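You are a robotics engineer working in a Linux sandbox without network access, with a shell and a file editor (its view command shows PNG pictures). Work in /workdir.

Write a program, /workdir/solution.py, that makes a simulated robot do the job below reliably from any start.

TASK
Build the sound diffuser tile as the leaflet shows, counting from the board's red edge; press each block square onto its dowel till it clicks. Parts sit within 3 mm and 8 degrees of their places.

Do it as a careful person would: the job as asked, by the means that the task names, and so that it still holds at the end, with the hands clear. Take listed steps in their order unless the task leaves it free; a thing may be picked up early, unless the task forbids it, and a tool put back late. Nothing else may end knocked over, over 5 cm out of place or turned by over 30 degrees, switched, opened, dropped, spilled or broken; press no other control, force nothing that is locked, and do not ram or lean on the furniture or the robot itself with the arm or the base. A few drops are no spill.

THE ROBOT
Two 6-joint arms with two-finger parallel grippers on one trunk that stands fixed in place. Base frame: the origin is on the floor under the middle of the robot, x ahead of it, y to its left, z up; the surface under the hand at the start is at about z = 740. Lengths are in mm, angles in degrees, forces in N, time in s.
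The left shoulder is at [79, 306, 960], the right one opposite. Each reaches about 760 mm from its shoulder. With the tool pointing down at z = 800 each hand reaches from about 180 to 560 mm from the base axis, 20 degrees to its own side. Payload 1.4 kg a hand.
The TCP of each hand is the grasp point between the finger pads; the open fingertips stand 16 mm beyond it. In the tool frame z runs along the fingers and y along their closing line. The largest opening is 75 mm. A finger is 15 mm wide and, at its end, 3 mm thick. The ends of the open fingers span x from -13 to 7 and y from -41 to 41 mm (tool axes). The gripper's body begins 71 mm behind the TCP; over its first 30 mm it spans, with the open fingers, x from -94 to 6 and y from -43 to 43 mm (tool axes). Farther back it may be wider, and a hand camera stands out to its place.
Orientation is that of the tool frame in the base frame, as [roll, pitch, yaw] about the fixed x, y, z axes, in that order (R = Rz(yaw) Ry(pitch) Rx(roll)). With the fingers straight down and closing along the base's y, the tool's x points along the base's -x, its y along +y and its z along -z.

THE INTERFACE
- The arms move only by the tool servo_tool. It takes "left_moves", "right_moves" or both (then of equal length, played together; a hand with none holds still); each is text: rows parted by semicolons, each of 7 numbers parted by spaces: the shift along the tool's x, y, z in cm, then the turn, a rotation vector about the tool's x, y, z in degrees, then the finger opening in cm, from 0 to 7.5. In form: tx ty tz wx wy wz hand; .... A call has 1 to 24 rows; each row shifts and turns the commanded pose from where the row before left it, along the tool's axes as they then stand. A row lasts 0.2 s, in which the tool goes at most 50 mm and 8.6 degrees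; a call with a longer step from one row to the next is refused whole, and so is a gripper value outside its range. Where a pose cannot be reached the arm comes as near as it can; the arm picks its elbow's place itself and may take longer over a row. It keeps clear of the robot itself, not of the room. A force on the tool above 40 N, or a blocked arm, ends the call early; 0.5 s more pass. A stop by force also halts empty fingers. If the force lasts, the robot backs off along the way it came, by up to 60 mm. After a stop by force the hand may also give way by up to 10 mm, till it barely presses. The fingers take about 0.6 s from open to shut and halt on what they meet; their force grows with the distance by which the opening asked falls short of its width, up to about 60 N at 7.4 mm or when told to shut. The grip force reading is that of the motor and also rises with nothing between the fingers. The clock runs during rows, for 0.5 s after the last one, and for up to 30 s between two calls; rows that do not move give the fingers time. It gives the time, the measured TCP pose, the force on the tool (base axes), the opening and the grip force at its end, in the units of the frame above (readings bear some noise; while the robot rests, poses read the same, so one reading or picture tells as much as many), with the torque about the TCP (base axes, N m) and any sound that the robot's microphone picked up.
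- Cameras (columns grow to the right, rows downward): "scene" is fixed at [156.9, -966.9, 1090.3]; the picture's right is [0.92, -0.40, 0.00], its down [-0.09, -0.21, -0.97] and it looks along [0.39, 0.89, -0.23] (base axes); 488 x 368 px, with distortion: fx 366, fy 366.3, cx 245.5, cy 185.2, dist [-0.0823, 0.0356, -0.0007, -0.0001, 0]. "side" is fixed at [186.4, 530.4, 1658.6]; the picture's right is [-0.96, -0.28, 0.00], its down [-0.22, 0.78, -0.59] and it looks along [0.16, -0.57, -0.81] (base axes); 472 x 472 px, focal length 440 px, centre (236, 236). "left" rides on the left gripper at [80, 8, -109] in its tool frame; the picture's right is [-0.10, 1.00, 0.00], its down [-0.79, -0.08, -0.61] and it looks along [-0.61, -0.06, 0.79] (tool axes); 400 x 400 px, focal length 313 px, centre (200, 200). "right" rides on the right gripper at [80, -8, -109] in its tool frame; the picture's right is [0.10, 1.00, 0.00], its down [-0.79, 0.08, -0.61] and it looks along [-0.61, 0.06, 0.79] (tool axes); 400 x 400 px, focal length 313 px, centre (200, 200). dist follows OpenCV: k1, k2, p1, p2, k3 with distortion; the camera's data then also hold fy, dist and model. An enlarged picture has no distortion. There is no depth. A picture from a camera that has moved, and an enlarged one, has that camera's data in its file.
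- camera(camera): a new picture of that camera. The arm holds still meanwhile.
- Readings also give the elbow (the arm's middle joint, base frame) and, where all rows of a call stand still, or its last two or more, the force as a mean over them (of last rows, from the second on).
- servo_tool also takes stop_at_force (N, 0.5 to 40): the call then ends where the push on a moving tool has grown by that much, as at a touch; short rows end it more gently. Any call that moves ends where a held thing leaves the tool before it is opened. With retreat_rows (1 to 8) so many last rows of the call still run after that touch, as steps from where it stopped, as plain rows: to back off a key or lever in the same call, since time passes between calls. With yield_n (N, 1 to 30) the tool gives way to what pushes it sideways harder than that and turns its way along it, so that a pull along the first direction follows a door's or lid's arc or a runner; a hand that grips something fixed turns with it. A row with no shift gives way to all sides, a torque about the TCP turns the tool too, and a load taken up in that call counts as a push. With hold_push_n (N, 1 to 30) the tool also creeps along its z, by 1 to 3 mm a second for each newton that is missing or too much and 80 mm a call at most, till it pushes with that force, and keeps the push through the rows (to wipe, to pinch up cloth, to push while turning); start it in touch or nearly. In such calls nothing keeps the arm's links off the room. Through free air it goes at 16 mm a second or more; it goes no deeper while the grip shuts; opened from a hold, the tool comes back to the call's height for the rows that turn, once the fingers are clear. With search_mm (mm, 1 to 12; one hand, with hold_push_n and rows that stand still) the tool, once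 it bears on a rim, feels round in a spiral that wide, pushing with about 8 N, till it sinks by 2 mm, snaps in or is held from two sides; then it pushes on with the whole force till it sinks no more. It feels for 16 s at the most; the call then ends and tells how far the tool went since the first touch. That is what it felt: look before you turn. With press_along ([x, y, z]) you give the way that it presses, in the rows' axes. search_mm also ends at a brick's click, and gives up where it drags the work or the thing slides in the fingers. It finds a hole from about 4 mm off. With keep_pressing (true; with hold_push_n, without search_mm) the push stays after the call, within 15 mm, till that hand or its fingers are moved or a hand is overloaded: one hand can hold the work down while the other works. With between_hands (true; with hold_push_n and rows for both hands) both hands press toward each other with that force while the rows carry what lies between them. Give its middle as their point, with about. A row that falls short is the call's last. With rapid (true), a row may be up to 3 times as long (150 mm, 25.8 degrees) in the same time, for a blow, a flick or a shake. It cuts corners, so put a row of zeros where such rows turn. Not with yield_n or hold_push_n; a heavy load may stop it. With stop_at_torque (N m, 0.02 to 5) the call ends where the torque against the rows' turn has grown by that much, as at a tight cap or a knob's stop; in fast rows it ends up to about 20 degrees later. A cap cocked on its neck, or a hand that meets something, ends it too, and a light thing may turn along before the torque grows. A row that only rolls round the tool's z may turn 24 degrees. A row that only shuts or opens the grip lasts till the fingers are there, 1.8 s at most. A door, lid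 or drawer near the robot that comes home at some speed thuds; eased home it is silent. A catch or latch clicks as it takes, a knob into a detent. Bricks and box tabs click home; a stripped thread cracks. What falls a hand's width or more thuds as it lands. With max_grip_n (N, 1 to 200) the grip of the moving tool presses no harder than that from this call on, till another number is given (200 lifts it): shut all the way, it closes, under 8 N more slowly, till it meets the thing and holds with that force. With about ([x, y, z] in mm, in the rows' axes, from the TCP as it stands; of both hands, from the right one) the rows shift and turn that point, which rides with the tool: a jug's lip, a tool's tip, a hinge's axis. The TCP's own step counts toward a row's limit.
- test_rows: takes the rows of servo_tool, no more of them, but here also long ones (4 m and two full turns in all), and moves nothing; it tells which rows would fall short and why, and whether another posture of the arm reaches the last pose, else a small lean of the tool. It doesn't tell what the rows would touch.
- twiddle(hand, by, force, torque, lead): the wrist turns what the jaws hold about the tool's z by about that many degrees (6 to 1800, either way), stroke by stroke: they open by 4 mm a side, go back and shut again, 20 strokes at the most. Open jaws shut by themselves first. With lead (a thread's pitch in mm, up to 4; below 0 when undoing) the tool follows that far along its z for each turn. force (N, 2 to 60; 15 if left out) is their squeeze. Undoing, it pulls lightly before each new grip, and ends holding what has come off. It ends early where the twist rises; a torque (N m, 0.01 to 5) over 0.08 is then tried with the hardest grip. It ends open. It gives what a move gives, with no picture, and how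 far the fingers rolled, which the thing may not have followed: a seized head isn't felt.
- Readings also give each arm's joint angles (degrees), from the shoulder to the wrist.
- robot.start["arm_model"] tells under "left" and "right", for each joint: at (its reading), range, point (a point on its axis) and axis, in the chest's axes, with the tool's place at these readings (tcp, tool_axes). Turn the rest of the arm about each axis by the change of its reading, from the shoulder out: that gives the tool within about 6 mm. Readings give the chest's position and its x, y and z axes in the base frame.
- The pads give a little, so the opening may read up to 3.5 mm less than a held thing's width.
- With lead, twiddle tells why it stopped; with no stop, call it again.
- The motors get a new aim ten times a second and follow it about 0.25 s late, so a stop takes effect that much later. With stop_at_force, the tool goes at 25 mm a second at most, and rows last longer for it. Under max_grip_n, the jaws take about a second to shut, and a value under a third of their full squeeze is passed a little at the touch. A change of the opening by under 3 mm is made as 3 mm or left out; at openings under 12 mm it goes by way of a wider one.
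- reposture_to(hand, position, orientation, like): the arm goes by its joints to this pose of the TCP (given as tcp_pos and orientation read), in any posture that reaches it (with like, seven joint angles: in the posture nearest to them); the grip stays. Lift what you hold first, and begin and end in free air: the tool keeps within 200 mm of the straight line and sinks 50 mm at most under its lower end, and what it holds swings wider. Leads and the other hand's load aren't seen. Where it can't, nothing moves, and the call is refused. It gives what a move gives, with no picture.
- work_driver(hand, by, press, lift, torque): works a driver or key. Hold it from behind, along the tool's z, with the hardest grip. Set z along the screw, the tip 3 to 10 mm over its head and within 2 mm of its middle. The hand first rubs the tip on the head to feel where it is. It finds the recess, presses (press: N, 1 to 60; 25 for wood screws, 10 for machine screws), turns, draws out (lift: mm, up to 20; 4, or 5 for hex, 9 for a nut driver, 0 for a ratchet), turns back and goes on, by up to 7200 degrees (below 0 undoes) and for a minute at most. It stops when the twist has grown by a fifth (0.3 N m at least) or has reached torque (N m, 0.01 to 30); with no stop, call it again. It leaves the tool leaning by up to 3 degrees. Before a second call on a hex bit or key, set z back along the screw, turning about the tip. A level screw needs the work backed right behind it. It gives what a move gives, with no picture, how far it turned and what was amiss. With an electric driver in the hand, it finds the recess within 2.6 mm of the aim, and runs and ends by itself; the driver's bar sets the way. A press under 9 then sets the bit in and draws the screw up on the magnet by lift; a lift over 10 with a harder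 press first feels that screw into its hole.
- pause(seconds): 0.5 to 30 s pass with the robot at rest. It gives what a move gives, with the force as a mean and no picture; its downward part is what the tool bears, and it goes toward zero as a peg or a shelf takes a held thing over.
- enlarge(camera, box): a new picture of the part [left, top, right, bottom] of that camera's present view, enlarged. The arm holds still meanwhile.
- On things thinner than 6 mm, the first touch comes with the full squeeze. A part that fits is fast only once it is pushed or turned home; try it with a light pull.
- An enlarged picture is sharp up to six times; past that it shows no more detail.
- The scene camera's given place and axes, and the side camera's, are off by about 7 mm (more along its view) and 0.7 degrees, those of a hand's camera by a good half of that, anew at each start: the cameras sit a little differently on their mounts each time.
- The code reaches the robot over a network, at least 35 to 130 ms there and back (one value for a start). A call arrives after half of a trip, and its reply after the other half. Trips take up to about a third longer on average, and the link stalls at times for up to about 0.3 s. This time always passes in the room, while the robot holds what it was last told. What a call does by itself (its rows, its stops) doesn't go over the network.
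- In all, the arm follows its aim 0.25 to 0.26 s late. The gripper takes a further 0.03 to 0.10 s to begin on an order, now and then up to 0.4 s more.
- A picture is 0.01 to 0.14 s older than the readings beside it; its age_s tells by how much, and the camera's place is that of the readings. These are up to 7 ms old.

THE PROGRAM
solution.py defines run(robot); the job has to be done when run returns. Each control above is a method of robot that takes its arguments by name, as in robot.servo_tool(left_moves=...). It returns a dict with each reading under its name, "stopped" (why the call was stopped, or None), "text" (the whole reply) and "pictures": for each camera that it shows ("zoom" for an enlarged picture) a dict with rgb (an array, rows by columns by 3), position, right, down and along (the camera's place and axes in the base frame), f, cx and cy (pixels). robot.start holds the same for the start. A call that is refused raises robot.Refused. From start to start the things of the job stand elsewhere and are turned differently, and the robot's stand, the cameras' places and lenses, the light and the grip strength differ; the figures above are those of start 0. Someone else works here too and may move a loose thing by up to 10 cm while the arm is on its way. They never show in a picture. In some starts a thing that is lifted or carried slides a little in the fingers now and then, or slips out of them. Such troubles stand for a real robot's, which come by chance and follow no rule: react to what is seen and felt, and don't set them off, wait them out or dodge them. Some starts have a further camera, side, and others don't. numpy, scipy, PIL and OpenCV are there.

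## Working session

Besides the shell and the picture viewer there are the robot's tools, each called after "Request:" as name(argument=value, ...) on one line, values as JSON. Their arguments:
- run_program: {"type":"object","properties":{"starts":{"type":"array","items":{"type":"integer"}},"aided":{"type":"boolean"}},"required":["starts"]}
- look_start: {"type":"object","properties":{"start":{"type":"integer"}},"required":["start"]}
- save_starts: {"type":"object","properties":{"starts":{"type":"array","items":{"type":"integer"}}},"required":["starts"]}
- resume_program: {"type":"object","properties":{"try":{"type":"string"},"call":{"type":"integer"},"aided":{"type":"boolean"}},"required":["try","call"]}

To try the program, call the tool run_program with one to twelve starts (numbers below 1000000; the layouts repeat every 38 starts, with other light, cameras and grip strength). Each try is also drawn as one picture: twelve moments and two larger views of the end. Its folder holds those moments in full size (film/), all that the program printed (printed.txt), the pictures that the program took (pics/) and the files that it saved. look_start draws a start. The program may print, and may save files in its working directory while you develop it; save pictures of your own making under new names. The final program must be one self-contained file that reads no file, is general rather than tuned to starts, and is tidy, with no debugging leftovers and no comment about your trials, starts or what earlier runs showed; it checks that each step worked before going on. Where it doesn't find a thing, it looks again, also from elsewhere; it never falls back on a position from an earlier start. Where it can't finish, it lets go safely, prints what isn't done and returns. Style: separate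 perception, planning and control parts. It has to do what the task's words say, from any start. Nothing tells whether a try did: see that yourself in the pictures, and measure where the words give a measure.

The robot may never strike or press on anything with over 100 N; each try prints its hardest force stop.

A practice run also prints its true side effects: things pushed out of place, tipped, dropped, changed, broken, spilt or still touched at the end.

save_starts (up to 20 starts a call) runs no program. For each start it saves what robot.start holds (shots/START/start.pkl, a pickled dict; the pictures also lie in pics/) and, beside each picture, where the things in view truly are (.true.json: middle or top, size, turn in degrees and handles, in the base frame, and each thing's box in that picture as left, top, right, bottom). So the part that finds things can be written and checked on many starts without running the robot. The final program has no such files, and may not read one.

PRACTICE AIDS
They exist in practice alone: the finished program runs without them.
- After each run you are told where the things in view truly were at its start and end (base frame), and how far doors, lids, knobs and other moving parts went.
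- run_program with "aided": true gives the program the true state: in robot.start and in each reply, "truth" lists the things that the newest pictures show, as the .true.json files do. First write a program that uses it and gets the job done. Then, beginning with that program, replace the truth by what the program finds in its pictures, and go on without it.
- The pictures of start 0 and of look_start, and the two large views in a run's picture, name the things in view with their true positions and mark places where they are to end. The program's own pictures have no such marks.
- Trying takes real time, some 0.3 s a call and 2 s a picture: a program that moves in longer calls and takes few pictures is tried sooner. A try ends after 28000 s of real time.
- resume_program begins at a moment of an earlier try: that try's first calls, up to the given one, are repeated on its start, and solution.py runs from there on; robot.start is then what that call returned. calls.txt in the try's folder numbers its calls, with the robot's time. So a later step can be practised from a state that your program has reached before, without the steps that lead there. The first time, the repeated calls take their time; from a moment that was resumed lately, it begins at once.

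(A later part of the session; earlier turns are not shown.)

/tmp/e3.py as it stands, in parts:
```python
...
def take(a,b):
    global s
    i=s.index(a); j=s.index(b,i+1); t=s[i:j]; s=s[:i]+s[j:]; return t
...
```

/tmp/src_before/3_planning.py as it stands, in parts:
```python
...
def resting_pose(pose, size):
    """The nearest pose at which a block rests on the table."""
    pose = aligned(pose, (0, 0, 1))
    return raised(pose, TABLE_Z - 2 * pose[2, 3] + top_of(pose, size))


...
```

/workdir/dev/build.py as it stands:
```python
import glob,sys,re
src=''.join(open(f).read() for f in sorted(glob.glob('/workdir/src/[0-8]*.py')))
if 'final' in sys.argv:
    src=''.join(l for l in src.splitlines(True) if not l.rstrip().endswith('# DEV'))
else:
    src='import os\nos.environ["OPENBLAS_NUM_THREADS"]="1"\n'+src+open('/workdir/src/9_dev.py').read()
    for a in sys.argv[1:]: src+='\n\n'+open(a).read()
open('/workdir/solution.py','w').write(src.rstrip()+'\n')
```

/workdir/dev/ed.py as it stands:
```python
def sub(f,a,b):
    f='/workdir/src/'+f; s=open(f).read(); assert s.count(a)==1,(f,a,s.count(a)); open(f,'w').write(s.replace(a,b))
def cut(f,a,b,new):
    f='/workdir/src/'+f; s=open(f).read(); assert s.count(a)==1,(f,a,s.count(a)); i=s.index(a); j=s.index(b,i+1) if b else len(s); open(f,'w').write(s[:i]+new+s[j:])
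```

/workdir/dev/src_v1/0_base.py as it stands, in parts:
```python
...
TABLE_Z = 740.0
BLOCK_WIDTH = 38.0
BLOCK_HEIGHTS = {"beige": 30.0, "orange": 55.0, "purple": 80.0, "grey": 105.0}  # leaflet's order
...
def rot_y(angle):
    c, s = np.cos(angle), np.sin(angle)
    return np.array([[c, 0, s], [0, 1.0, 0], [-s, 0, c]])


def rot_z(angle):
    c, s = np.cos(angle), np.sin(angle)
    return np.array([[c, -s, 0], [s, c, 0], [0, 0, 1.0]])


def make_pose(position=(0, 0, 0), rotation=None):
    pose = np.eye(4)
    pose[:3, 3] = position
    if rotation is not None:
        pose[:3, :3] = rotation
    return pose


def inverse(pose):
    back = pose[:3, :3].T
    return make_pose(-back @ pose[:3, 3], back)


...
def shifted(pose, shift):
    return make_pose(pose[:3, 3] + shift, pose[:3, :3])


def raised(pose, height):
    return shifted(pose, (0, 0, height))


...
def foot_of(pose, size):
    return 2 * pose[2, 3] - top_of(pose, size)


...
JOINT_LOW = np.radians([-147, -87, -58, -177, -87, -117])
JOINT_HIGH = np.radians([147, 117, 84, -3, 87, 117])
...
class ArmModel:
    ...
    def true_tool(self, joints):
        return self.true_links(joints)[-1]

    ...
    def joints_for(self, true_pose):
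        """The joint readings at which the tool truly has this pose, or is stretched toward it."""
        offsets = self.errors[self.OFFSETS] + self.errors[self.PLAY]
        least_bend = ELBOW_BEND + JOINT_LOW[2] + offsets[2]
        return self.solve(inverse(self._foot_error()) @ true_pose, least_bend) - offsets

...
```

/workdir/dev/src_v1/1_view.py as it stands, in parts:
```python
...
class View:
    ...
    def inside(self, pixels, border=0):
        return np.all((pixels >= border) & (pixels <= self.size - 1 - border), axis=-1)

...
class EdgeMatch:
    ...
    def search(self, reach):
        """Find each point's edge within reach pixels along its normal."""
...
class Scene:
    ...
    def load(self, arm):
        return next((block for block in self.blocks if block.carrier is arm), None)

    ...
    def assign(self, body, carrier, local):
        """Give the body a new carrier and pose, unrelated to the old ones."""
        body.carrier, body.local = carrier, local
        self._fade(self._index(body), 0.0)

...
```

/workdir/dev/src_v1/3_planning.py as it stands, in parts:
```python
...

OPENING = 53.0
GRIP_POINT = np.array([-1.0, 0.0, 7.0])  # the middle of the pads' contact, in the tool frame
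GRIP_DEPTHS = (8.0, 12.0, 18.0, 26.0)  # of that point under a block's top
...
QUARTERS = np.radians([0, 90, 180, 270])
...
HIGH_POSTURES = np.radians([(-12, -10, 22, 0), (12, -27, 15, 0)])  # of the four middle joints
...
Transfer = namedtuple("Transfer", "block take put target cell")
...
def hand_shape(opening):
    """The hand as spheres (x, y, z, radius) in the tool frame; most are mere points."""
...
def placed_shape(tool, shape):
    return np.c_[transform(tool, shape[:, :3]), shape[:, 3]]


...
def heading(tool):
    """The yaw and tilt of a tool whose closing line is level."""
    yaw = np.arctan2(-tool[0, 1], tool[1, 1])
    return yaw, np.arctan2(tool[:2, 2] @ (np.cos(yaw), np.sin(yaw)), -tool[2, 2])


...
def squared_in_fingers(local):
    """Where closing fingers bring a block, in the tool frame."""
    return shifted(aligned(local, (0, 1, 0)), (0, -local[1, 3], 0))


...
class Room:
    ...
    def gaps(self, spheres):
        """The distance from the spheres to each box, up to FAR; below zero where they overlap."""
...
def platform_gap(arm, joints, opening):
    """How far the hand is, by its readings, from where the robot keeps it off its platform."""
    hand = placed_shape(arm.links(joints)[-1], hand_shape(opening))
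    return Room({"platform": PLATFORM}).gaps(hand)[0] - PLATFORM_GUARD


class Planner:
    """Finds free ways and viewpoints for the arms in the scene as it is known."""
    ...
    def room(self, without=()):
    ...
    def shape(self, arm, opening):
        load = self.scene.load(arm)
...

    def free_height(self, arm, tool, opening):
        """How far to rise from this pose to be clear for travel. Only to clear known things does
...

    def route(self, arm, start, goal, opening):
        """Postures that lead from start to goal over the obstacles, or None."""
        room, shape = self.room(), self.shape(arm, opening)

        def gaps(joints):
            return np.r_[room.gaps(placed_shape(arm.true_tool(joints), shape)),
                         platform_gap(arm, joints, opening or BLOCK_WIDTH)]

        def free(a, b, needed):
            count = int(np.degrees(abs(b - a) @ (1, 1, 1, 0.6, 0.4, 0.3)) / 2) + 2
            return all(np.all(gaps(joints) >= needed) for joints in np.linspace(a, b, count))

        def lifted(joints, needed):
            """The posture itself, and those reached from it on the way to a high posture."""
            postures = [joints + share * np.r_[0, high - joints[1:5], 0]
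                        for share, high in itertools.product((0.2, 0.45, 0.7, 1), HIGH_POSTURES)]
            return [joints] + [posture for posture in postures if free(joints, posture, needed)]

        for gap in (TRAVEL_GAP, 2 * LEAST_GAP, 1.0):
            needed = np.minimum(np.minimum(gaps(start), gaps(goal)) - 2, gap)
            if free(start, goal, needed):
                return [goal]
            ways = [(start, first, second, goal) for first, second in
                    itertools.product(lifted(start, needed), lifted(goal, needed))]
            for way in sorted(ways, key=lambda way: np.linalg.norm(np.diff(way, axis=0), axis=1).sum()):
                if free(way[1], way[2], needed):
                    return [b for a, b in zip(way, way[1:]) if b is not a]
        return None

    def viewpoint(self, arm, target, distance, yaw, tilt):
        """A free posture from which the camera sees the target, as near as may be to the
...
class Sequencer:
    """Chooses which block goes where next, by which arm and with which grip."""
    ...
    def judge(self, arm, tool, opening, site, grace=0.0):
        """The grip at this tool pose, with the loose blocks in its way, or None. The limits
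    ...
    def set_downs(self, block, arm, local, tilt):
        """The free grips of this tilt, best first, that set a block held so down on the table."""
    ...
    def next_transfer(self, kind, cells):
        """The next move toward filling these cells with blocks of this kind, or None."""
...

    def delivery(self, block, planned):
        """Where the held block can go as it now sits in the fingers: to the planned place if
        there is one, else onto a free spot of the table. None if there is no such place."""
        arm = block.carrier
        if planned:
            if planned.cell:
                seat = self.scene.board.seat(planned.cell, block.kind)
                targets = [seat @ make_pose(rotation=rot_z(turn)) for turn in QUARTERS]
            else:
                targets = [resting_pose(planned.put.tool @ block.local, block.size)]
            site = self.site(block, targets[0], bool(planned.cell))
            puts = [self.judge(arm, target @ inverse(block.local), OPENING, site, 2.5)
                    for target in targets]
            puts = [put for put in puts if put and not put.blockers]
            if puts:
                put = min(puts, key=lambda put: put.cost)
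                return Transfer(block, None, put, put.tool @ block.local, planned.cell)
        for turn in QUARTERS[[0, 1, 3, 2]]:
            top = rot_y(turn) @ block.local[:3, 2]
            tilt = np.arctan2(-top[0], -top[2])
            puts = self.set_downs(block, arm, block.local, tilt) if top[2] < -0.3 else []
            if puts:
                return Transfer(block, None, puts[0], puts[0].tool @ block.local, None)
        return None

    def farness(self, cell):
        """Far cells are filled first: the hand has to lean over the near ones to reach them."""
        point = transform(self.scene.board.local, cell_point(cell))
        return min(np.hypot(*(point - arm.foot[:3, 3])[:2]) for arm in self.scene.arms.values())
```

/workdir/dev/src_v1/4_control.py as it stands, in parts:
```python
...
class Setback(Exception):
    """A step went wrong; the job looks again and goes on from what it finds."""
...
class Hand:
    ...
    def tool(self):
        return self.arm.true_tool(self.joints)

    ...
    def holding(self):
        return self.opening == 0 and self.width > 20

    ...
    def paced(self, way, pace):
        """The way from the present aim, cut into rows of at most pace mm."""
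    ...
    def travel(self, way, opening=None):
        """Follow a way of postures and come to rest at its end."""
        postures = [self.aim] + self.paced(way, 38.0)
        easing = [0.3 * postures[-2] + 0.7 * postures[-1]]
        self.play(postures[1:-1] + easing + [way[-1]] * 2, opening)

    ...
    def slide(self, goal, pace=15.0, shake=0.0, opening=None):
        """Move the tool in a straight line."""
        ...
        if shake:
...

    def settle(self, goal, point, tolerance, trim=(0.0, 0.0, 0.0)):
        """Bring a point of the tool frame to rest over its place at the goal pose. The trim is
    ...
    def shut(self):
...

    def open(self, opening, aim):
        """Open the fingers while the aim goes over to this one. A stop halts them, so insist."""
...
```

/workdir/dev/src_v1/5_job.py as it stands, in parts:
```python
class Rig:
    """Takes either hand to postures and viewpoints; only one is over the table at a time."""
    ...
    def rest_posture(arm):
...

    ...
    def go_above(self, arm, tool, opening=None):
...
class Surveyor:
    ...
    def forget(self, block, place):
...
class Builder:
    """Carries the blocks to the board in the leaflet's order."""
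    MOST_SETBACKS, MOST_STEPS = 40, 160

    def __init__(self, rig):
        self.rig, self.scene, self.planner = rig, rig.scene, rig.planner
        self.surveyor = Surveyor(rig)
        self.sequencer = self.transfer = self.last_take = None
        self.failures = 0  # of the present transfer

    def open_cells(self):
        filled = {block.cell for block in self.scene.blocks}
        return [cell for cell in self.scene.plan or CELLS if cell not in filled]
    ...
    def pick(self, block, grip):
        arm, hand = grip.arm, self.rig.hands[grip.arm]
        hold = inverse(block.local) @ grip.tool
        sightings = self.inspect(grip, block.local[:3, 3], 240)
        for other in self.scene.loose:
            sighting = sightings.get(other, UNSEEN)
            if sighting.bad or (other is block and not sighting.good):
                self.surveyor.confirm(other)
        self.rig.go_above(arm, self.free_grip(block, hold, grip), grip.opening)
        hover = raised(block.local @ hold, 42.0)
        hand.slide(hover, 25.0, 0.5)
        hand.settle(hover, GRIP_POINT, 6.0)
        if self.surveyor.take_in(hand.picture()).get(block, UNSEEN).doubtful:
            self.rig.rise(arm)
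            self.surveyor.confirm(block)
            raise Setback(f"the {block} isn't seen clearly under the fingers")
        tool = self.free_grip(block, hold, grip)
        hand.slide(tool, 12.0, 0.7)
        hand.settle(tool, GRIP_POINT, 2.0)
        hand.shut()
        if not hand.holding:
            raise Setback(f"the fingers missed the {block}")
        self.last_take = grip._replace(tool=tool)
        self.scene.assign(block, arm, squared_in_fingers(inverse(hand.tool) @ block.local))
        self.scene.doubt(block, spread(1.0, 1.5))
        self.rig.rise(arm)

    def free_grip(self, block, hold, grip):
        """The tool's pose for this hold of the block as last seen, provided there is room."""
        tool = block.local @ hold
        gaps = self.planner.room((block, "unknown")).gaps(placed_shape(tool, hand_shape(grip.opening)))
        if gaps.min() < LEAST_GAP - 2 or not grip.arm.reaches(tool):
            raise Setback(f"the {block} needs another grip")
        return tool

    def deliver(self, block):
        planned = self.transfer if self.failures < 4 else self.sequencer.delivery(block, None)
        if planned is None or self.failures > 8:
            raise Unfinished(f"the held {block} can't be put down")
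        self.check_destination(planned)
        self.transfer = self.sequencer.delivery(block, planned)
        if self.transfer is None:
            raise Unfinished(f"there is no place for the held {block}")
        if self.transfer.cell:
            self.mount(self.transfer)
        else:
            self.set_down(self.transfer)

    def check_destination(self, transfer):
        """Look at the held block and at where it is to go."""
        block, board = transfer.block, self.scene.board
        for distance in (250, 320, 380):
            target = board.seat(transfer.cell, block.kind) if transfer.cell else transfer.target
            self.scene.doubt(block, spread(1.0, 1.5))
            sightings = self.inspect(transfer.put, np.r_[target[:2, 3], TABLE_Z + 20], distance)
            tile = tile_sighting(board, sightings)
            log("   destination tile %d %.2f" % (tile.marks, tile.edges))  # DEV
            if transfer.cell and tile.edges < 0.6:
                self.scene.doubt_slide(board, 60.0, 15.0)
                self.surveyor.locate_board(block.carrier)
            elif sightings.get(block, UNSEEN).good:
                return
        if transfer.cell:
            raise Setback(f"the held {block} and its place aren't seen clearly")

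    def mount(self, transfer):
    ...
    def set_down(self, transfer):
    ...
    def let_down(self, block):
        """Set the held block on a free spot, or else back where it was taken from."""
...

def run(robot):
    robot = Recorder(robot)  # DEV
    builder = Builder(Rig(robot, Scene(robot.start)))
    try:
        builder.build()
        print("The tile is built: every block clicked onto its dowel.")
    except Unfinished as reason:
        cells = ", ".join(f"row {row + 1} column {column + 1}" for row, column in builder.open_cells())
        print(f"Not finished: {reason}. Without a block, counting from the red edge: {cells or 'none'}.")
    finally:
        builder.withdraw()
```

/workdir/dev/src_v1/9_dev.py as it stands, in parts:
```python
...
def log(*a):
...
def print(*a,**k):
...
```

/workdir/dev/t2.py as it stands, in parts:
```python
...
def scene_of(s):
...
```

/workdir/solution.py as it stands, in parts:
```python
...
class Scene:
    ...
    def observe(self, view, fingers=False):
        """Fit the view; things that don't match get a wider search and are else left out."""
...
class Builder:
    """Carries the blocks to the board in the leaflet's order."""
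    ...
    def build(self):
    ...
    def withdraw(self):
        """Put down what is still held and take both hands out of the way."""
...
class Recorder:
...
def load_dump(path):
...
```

```bash
cd /workdir && sed -n 138,226p src/0_base.py; grep -rn "HIGH_POSTURES" src dev/*.py | grep -v final_v1 | cut -c1-150
```

```text
SIDES = {"left": 1.0, "right": -1.0}
TOOL_DOWN = np.diag([-1.0, 1.0, -1.0])
# Joint angles count from the posture with the upper arm upright and the tool straight down.
# The elbow is kept well short of straight, where the arm strays from its readings.
JOINT_LOW = np.radians([-147, -87, -58, -177, -87, -117])
JOINT_HIGH = np.radians([147, 117, 84, -3, 87, 117])
LEAST_TRUE_ELBOW = np.radians(-66)  # for the tool's true pose, which may lie beyond the one read
JOINT_STIFFNESS = np.array([80.0, 80.0, 80.0, 10.0, 10.0, 10.0]) * 1000  # N mm per radian
FLEX = 0.17  # mm per newton that the arm bends unread
UPPER_ARM, FOREARM, WRIST_DROP = 264.0, (245.0, 0.0, 60.0), 74.0
WRIST_IN_TOOL = np.array([-44.0, 0.0, -166.3])
ELBOW_BEND = np.arctan2(FOREARM[0], FOREARM[2])  # from straight, at a joint angle of zero
PLATFORM = (make_pose((35, 0, 826)), np.array([250.0, 860.0, 72.0]))  # that the arms stand on
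FULL_OPENING = 75.0
FINGER_FRONT = 6.5
# A finger's cross sections in the tool frame: z, rear x, inner and outer y beyond the pad.
FINGER_SECTIONS = np.array([(16.0, -6.5, 0.0, 2.5), (-10.5, -28.0, 0.7, 7.3),
                            (-36.0, -54.0, 2.4, 17.9), (-52.0, -94.0, 4.0, 24.5),
                            (-72.0, -94.0, 4.0, 24.5)])


def finger_corners(sign, opening, section):
    z, rear, inner, outer = section
    return np.array([(x, sign * (opening / 2 + y), z) for x, y in
                     ((FINGER_FRONT, inner), (FINGER_FRONT, outer), (rear, outer), (rear, inner))])


def tool_rotation(yaw, tilt):
    """Fingers leaning by tilt toward the direction yaw; the closing line stays level."""
    return rot_z(yaw) @ rot_y(-tilt) @ TOOL_DOWN


def read_tool_pose(reply, side):
    rotation = Rotation.from_euler("xyz", reply[side + "_orientation"], degrees=True)
    return make_pose(reply[side + "_tcp_pos"], rotation.as_matrix())


def read_camera_pose(picture):
    u, _, v = np.linalg.svd(np.array([picture["right"], picture["down"], picture["along"]]).T)
    return make_pose(picture["position"], u @ v)


class ArmModel:
    """An arm's kinematics, and the errors between its readings and where it truly is.

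    The errors are joint offsets, the place of the arm's foot, the camera's seat on the
    tool and the play of the joints, six numbers each. The scene's filter estimates them.
    """
    OFFSETS, FOOT, SEAT, PLAY = (slice(i, i + 6) for i in range(0, 24, 6))
    PRIOR = np.r_[np.radians([0.7, 0.8, 0.8, 4, 4, 4]), spread(60.0, 0.7), spread(4.5, 0.35),
                  np.radians([0.06, 0.08, 0.1, 0.17, 0.17, 0.13])]

    def __init__(self, side, start):
        self.side, self.sign = side, SIDES[side]
        self.foot = make_pose((60.0, 300.0 * self.sign, round(start["chest position"][2])))
        self.mount = (inverse(read_tool_pose(start, side))
                      @ read_camera_pose(start["pictures"][side]))
        self.errors = np.zeros(24)
        self.neutral = None

    def links(self, joints):
        """The frames of the six joints and of the tool."""
        steps = (((0, 0, 0), rot_z(joints[0])), ((20, 0, 0), rot_y(joints[1])),
                 ((0, 0, UPPER_ARM), rot_y(joints[2])), (FOREARM, rot_y(joints[3])),
                 ((0, 0, -WRIST_DROP), rot_x(joints[4])), ((0, 0, 0), rot_z(joints[5])),
                 (WRIST_IN_TOOL, TOOL_DOWN))
        frames = [self.foot]
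        for position, rotation in steps:
            frames.append(frames[-1] @ make_pose(position, rotation))
        return frames[1:]

    def solve(self, pose, least_bend=0.0):
        """The joint angles at which the readings give this pose, or the nearest ones."""
        wrist = transform(pose, WRIST_IN_TOOL) - self.foot[:3, 3]
        swing = np.arctan2(wrist[1], wrist[0])
        m = rot_z(-swing) @ pose[:3, :3] @ TOOL_DOWN
        pitch = np.arctan2(m[0, 2], m[2, 2])
        out = np.hypot(wrist[0], wrist[1]) - 20 + WRIST_DROP * np.sin(pitch)
        up = wrist[2] + WRIST_DROP * np.cos(pitch)
        fore = np.hypot(FOREARM[0], FOREARM[2])
        cosine = (out ** 2 + up ** 2 - UPPER_ARM ** 2 - fore ** 2) / (2 * UPPER_ARM * fore)
        bend = max(np.arccos(min(1.0, max(-1.0, cosine))), least_bend)
        shoulder = np.arctan2(out, up) - np.arctan2(fore * np.sin(bend),
                                                    UPPER_ARM + fore * np.cos(bend))
        elbow = bend - ELBOW_BEND
        return np.array([swing, shoulder, elbow, pitch - shoulder - elbow,
                         np.arcsin(min(1.0, max(-1.0, -m[1, 2]))), np.arctan2(m[1, 0], m[1, 1])])

src/3_planning.py:18:HIGH_POSTURES = np.radians([(-12, -10, 22, 0), (12, -27, 15, 0)])  # of the four middle joints
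src/3_planning.py:199:                        for share, high in itertools.product((0.2, 0.45, 0.7, 1), HIGH_POSTURES)]
dev/t11.py:16:    for hi in HIGH_POSTURES:
```

```bash
cd /workdir && cat dev/ed.py && cat > dev/t12.py <<'E'
# offline: the routes of a whole job; prints the least gap kept on each tight route
import sys; sys.path.insert(0,'/workdir'); sys.path.insert(0,'/workdir/dev')
from t2 import *
import glob
def errors_of(s):
    runs=[r for r in sorted(glob.glob('runs/03*_start*')) if int(r.split('start')[1])%38==s%38 and glob.glob(r+'/dump/030*')]
    exact=[r for r in runs if int(r.split('start')[1])==s]
    if not runs: return None
    f=sorted(glob.glob((exact or runs)[-1]+'/dump/*'))[-1]
    return {k:v[0] for k,v in pickle.load(open(f,'rb'))['state']['arms'].items()}
for s in map(int,sys.argv[1:]):
    sc=scene_of(s%38); e=errors_of(s)
    if e:
        for k,a in sc.arms.items(): a.errors=e[k].copy()
    pl=Planner(sc); sq=Sequencer(sc,pl); out=[]; T=[0,0,0,0]; wide=[]
    at={a:Rig.rest_posture(a) for a in sc.arms.values()}
    def go(arm,j,opening,tag):
        if j is None: out.append(tag+':noview'); return
        t0=time.time(); w=pl.route(arm,at[arm],j,opening); dt=time.time()-t0; T[0]+=dt; T[1]=max(T[1],dt)
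        if w is None: out.append(tag+':NOWAY')
        else:
            T[2]+=len(w)>1
            w=[at[arm]]+list(np.clip(w,JOINT_LOW,JOINT_HIGH)); room=pl.room(('unknown',)); sh=pl.shape(arm,opening)
            g=[room.gaps(placed_shape(arm.true_tool(q),sh)).min() for a,b in zip(w,w[1:]) for q in np.linspace(a,b,40 if len(w)>2 else 25)]
            T[3]=max(T[3],max(arm.true_tool(q)[2,3] for q in w) if sc.load(arm) else 0)
            if min(g)<10: out.append('%s:%.0f(%.0f,%.0f)'%(tag,min(g),g[0],g[-1]))
        at[arm]=j
    def inspect(grip,target,d,opening,tag):
        y,t=heading(grip.tool); go(grip.arm,pl.viewpoint(grip.arm,target,d,y,np.clip(t,0,.52)),opening,tag)
    above=lambda arm,tool,o: arm.joints_for(raised(tool,pl.free_height(arm,tool,o)))
    for n in range(40):
        todo=[c for c in sc.plan if not any(b.cell==c for b in sc.blocks)]
        if not todo: break
        kind=min((sc.plan[c] for c in todo),key=BLOCK_HEIGHTS.get)
        t=sq.next_transfer(kind,[c for c in todo if sc.plan[c]==kind])
        if t is None: out.append('FAIL '+kind); break
        arm=t.take.arm; b=t.block; take=pl.widened(b,t.take) if hasattr(pl,'widened') else t.take; wide.append(take.opening)
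        for o in at:
            if o is not arm and np.max(abs(at[o]-Rig.rest_posture(o)))>.05: go(o,Rig.rest_posture(o),53,'park')
        inspect(take,b.local[:3,3],240,75,'look')
        go(arm,above(arm,take.tool,take.opening),75,'take')
        sc.assign(b,arm,squared_in_fingers(inverse(take.tool)@b.local)); at[arm]=above(arm,take.tool,0)
        inspect(t.put,np.r_[t.target[:2,3],TABLE_Z+20],250,0,'away')
        go(arm,above(arm,t.put.tool,0),0,'put')
        if t.cell: sc.assign(b,sc.board,inverse(sc.board.local)@t.target); b.cell=t.cell
        else: sc.assign(b,None,t.target); b.detours+=1
        at[arm]=above(arm,t.put.tool,53)
    print(s,n,' '.join(out),'t%.0f/%.1f via%d top%.0f'%tuple(T),'narrow',sum(w<60 for w in wide),flush=True)
E
(python3 dev/t12.py 82247 0 22 23 2 > /tmp/a.txt &  python3 dev/t12.py 11 17 31 32 1 > /tmp/b.txt; wait); cat /tmp/a.txt /tmp/b.txt
```

```text
def sub(f,a,b):
    f='/workdir/src/'+f; s=open(f).read(); assert s.count(a)==1,(f,a,s.count(a)); open(f,'w').write(s.replace(a,b))
def cut(f,a,b,new):
    f='/workdir/src/'+f; s=open(f).read(); assert s.count(a)==1,(f,a,s.count(a)); i=s.index(a); j=s.index(b,i+1) if b else len(s); open(f,'w').write(s[:i]+new+s[j:])
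82247 17 away:3(40,40) t4/1.2 via1 top999 narrow 17
0 20  t7/0.7 via8 top999 narrow 19
22 19  t5/0.5 via4 top989 narrow 19
23 17 take:6(40,6) t5/0.5 via5 top980 narrow 16
2 16  t3/0.3 via1 top1017 narrow 16
11 17 take:9(40,9) t5/0.7 via6 top980 narrow 17
17 15  t4/0.5 via3 top985 narrow 15
31 16  t4/0.5 via5 top1014 narrow 16
32 16 take:8(40,8) t6/0.9 via7 top1020 narrow 16
1 16 take:4(40,4) t4/0.6 via4 top1008 narrow 16
```

```bash
cd /workdir && python3 - <<'E'
import sys; sys.path.insert(0,'dev')
from ed import *
P='3_planning.py'; J='5_job.py'; C='4_control.py'
sub(P,'OPENING = 53.0\n','OPENING, WIDE_OPENING = 53.0, 65.0\n')
sub(P,'HIGH_POSTURES = np.radians([(-12, -10, 22, 0), (12, -27, 15, 0)])  # of the four middle joints\n',
 '# Angles of the four middle joints that hold the hand high over the table.\nHIGH_POSTURES = np.radians([(-12, -10, -8, 0), (12, -27, -8, 0), (12, -20, -55, 0)])\n')
sub(P,'''            """The posture itself, and those reached from it on the way to a high posture."""
            postures = [joints + share * np.r_[0, high - joints[1:5], 0]
                        for share, high in itertools.product((0.2, 0.45, 0.7, 1), HIGH_POSTURES)]
''','''            """The posture itself, and those reached from it on the ways to high postures."""
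            postures = [joints + share * np.r_[swing, high - joints[1:5], 0] for share, swing, high in
                        itertools.product((0.1, 0.2, 0.45, 0.7, 1), (0, 0.4, -0.4), HIGH_POSTURES)]
''')
sub(P,'''    def route(self, arm, start, goal, opening):
''','''    def widened(self, block, grip):
        """The grip with the fingers opened wider, as far as leaves as much room outside as inside."""
        room, joints = self.room((block, "unknown")), grip.arm.joints_for(grip.tool)

        def gaps(opening):
            return np.r_[room.gaps(placed_shape(grip.tool, hand_shape(opening))),
                         platform_gap(grip.arm, joints, opening)]

        for opening in np.arange(WIDE_OPENING, grip.opening, -4):
            if np.all(gaps(opening) > np.minimum(gaps(grip.opening) - 0.5, (opening - BLOCK_WIDTH) / 2)):
                return grip._replace(opening=opening)
        return grip

    def route(self, arm, start, goal, opening):
''')
sub(C,'return self.opening == 0 and self.width > 20','return self.opening == 0 and self.width > BLOCK_WIDTH - 5')
sub(J,'''        self.rig.go_above(arm, self.free_grip(block, hold, grip), grip.opening)
        hover = raised(block.local @ hold, 42.0)
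        hand.slide(hover, 25.0, 0.5)
        hand.settle(hover, GRIP_POINT, 6.0)
''','''        grip = self.planner.widened(block, self.followed(block, hold, grip))
        self.rig.go_above(arm, grip.tool, grip.opening)
        hand.slide(raised(grip.tool, self.HOVER), 25.0, 0.5)
        trim = hand.settle(raised(grip.tool, self.HOVER), GRIP_POINT, 6.0)
''')
sub(J,'''        tool = self.free_grip(block, hold, grip)
        hand.slide(tool, 12.0, 0.7)
        hand.settle(tool, GRIP_POINT, 2.0)
        hand.shut()
        if not hand.holding:
            raise Setback(f"the fingers missed the {block}")
        self.last_take = grip._replace(tool=tool)
''','''        grip = self.last_take = self.followed(block, hold, grip)
        trim = hand.settle(raised(grip.tool, self.HOVER), GRIP_POINT, 2.5, trim)
        hand.slide(shifted(grip.tool, trim), 9.0, 0.7)
        hand.settle(grip.tool, GRIP_POINT, 2.0, trim)
        hand.shut()
        if not hand.holding:
            self.surveyor.forget(block, block.local[:3, 3])
            raise Setback(f"the fingers missed the {block}")
''')
sub(J,'''    def free_grip(self, block, hold, grip):
        """The tool's pose for this hold of the block as last seen, provided there is room."""''','''    def followed(self, block, hold, grip):
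        """The grip, brought to this hold of the block as last seen, provided there is room."""''')
sub(J,'''            raise Setback(f"the {block} needs another grip")
        return tool
''','''            raise Setback(f"the {block} needs another grip")
        return grip._replace(tool=tool)
''')
sub(J,'''    MOST_SETBACKS, MOST_STEPS = 40, 160
''','''    MOST_SETBACKS, MOST_STEPS = 40, 160
    HOVER = 42.0  # over the grip, for the last look at a block
''')
cut(J,'    def deliver(self, block):','    def check_destination','''    def deliver(self, block):
        """Bring the held block to its place, unless that keeps failing or the block has slid too
        far in the fingers: then it is laid aside, for a new start."""
        if self.transfer and self.failures < 4:
            self.check_destination(self.transfer)
            self.transfer = self.sequencer.delivery(block, self.transfer)
        else:
            self.transfer = None
        if self.transfer is None:
            self.lay_aside(block)
        elif self.transfer.cell:
            self.mount(self.transfer)
        else:
            self.set_down(block, self.transfer.put)

    def lay_aside(self, block):
        """Set the held block on a free spot, or else back where it was taken from. How it stands
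        there is left to a new search."""
        put = self.sequencer.parking(block) if self.failures < 7 else None
        log("NOTE aside", block, put and put.tool[:3, 3])  # DEV
        self.set_down(block, put or self.last_take)
        self.surveyor.forget(block, block.local[:3, 3])

''')
E
grep -n "set_down\|let_down\|delivery" src/5_job.py
```

```text
477:            self.transfer = self.sequencer.delivery(block, self.transfer)
485:            self.set_down(block, self.transfer.put)
492:        self.set_down(block, put or self.last_take)
525:    def set_down(self, transfer):
569:                    self.let_down(block)
576:    def let_down(self, block):
578:        self.set_down(self.sequencer.delivery(block, None)
```

```bash
cd /workdir && python3 - <<'E'
import sys; sys.path.insert(0,'dev')
from ed import *
P='3_planning.py'; J='5_job.py'
cut(P,'    def delivery(self, block, planned):','    def farness','''    def delivery(self, block, planned):
        """The planned transfer as it goes with the block's present seat in the fingers, or None."""
        if planned.cell:
            seat = self.scene.board.seat(planned.cell, block.kind)
            targets = [seat @ make_pose(rotation=rot_z(turn)) for turn in QUARTERS]
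        else:
            targets = [resting_pose(planned.put.tool @ block.local, block.size)]
        site = self.site(block, targets[0], bool(planned.cell))
        puts = [self.judge(block.carrier, target @ inverse(block.local), OPENING, site, 2.5)
                for target in targets]
        put = min((put for put in puts if put and not put.blockers), key=lambda put: put.cost, default=None)
        return put and Transfer(block, None, put, put.tool @ block.local, planned.cell)

    def parking(self, block):
        """The grip that sets the held block on a free spot, upright if may be, or None."""
        for turn in QUARTERS[[0, 1, 3, 2]]:
            top = rot_y(turn) @ block.local[:3, 2]
            tilt = np.arctan2(-top[0], -top[2])
            puts = self.set_downs(block, block.carrier, block.local, tilt) if top[2] < -0.3 else []
            if puts:
                return puts[0]
        return None

''')
sub(J,'self.set_down(block, self.transfer.put)','self.set_down(block, self.transfer.put.tool)')
sub(J,'''        self.set_down(block, put or self.last_take)
''','''        sunk = max(0.0, TABLE_Z - foot_of(self.taken_at @ block.local, block.size))
        self.set_down(block, put.tool if put else raised(self.taken_at, sunk))
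''')
sub(J,'self.sequencer = self.transfer = self.last_take = None\n','self.sequencer = self.transfer = None\n        self.taken_at = None  # the tool\'s pose where it gripped the block that it holds\n')
sub(J,'grip = self.last_take = self.followed(block, hold, grip)','grip = self.followed(block, hold, grip)')
sub(J,'''        self.scene.assign(block, arm, squared_in_fingers(inverse(hand.tool) @ block.local))
''','''        self.taken_at = grip.tool
        self.scene.assign(block, arm, squared_in_fingers(inverse(hand.tool) @ block.local))
''')
sub(J,'''    def set_down(self, transfer):
        block, (arm, tool) = transfer.block, transfer.put[:2]
        hand = self.rig.hands[arm]
''','''    def set_down(self, block, tool):
        arm, hand = block.carrier, self.rig.hands[block.carrier]
''')
sub(J,'self.let_down(block)','self.lay_aside(block)')
cut(J,'\n    def let_down(self, block):','\n\ndef run(robot):','')
E
tail -32 src/5_job.py | head -22; python3 dev/build.py; (python3 dev/t12.py 82247 0 22 23 2 > /tmp/a.txt &  python3 dev/t12.py 11 17 31 32 1 > /tmp/b.txt; wait); cat /tmp/a.txt /tmp/b.txt
```

```text
            block = self.scene.load(arm)
            if block and not hand.holding:
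                self.surveyor.forget(block, hand.tool[:3, 3])
            if hand.width < OPENING - 4 and not self.scene.load(arm):
                hand.open(OPENING, hand.joints)
            self.rig.rise(arm)

    def withdraw(self):
        """Put down what is still held and take both hands out of the way."""
        for _ in range(3):
            try:
                self.recover()
                for block in filter(None, map(self.scene.load, self.rig.hands)):
                    self.lay_aside(block)
                for arm in self.rig.hands:
                    self.rig.park(arm)
                return
            except Setback as setback:
                print(f"While withdrawing: {setback}.")


def run(robot):
82247 17  t4/1.8 via1 top999 narrow 2
0 20  t18/2.1 via8 top999 narrow 2
22 19  t15/7.1 via4 top999 narrow 2
23 17 take:6(40,6) t10/2.0 via5 top980 narrow 3
2 16  t4/1.5 via1 top1004 narrow 2
11 17 take:9(40,9) t15/3.7 via6 top980 narrow 2
17 15  t8/2.1 via3 top981 narrow 4
31 16  t11/1.9 via5 top1002 narrow 2
32 16 take:8(40,8) t21/9.1 via7 top1009 narrow 5
1 16 take:4(40,4) t11/3.8 via4 top1010 narrow 5
```

```bash
cd /workdir && python3 - <<'E'
import sys; sys.path.insert(0,'dev')
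from ed import *
sub('4_control.py','''        """Follow a way of postures and come to rest at its end."""
        postures = [self.aim] + self.paced(way, 38.0)
''','''        """Follow a way of postures, dwelling at its corners, and come to rest at its end."""
        postures = [self.aim] + self.paced(np.repeat(way, 2, axis=0)[:-1], 38.0)
''')
E
cat > exp/r1.py <<'E'


def run(robot):
    robot = Recorder(robot)
    sc, v = load_dump('/workdir/runs/037_start871277/dump/032_before.pkl'); sc.observe(v)
    builder = Builder(Rig(robot, sc)); builder.sequencer = Sequencer(sc, builder.planner)
    hand = builder.rig.hands[sc.arms['right']]; hand.opening = 53
    block = min(sc.loose, key=lambda b: np.linalg.norm(b.local[:2, 3] - (487, -340)))
    hand.shut(); log('width', hand.width)
    if not hand.holding: builder.surveyor.forget(block, block.local[:3, 3])
    builder.MOST_STEPS = 10
    try: builder.build()
    except Unfinished as e: print(e)
    finally: builder.withdraw()
E
python3 dev/build.py exp/r1.py; tail -5 solution.py
```

```text
    if not hand.holding: builder.surveyor.forget(block, block.local[:3, 3])
    builder.MOST_STEPS = 10
    try: builder.build()
    except Unfinished as e: print(e)
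    finally: builder.withdraw()
```

Request:
resume_program(try="037_start871277", call=139, aided=true)

```text
start 871277: the program ran to its end; ended at 506 s after 124 calls; force stops 0; side effects: none; picture: runs/038_start871277/film.png
truly, at the start (base frame, mm): dowel board middle [404.0, -48.0, 756.0], turned -94.0 degrees; purple block middle [283.0, 264.0, 780.0], turned -32.0 degrees; beige block middle [349.0, 190.0, 755.0], turned -14.0 degrees; grey block middle [253.0, -48.0, 792.0], turned -67.0 degrees; orange block middle [271.0, -340.0, 767.0], turned 20.0 degrees; beige block middle [448.0, -266.0, 755.0], turned 115.0 degrees; grey block middle [609.0, 248.0, 792.0], turned -76.0 degrees; orange block middle [268.0, 171.0, 767.0], turned -96.0 degrees; purple block middle [294.0, -209.0, 780.0], turned -140.0 degrees; orange block middle [243.0, 67.0, 767.0], turned 102.0 degrees; purple block middle [486.0, 152.0, 780.0], turned 124.0 degrees; beige block middle [486.0, -339.0, 755.0], turned -15.0 degrees; grey block middle [617.0, -264.0, 792.0], turned 106.0 degrees; orange block middle [333.0, -281.0, 767.0], turned -86.0 degrees; beige block middle [468.0, 248.0, 755.0], turned 14.0 degrees; grey block middle [337.0, 124.0, 792.0], turned 78.0 degrees
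truly, at the end (base frame, mm): dowel board middle [404.0, -48.0, 756.0], turned -94.0 degrees; purple block middle [283.0, 264.0, 780.0], turned -32.0 degrees; beige block middle [343.0, -63.0, 775.0], turned -4.0 degrees; grey block middle [253.0, -48.0, 792.0], turned -67.0 degrees; orange block middle [271.0, -340.0, 767.0], turned 20.0 degrees; beige block middle [465.0, -32.0, 775.0], turned 176.0 degrees; grey block middle [609.0, 248.0, 792.0], turned -76.0 degrees; orange block middle [268.0, 171.0, 767.0], turned -96.0 degrees; purple block middle [294.0, -209.0, 780.0], turned -140.0 degrees; orange block middle [243.0, 67.0, 767.0], turned 102.0 degrees; purple block middle [486.0, 152.0, 780.0], turned 124.0 degrees; beige block middle [428.0, 11.0, 775.0], turned -5.0 degrees; grey block middle [617.0, -264.0, 792.0], turned 106.0 degrees; orange block middle [333.0, -281.0, 767.0], turned -86.0 degrees; beige block middle [380.0, -106.0, 775.0], turned -95.0 degrees; grey block middle [337.0, 124.0, 792.0], turned 80.0 degrees
too many steps went wrong
```

```bash
cd /workdir && r=$(ls -d runs/038*); grep -vE "^   (settle|sight|gate|thread)" $r/log.txt | cut -c1-170 | head -50
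```

```text
width 29.4
guess beige [ 491.2 -344. ] 0.51 [  1.  761.4]
guess beige [ 489.3 -343.4] 0.88 [  0.  758.7]
guess beige [ 489.2 -343.4] 0.84 [  0.  758.9]
guess beige [ 487.7 -344. ] 0.59 [ -1.  761.7]
hole beige block -15.0 0.44 1.08 0.99 105
hole beige block -15.0 0.47 1.1 0.98 97
TRANSFER 288.2 14 beige block [ 489.3 -343.4] right [-14.7   8. ] [ 450. -223.] [60.   6.8]
hole beige block 15.0 0.43 1.11 1.01 98
hole beige block 15.0 0.49 1.06 1.0 102
   destination tile 207 0.81
TRANSFER 321.6 29 beige block [ 448.9 -221.6] right [59.9 50. ] [ 450. -223.] [-100.  -40.]
hole beige block 15.0 0.75 1.1 0.99 101
hole beige block 15.0 0.9 1.12 1.03 83
   destination tile 32 0.97
TRANSFER 360.3 47 beige block [ 449.5 -225.2] right [-10.   8.] (1, 0) [86.2  8. ]
hole beige block 15.0 0.86 1.03 0.97 131
hole beige block 15.0 0.82 1.05 0.96 107
   destination tile 319 0.93
   pressed 21.0 True [-0.4, -0.5, 20.5] [0.8 0.3 0. ]
   HOME
TRANSFER 410.5 74 beige block [468.1 246.8] left [14.3 15. ] (2, 3) [-94.  15.]
   destination tile 338 0.95
   pressed 21.0 True [1.0, -0.3, 19.6] [-0.1  0.2 -0.3]
   HOME
TRANSFER 453.3 95 beige block [348.5 189.2] left [-104.1   22. ] (3, 2) [-93.9  22. ]
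   destination tile 337 0.92
   pressed 21.0 True [3.8, -3.5, 19.2] [ 0.5  0.7 -0.2]
   HOME
```

```bash
cd /workdir && python3 dev/build.py
```

```text
(no output)
```

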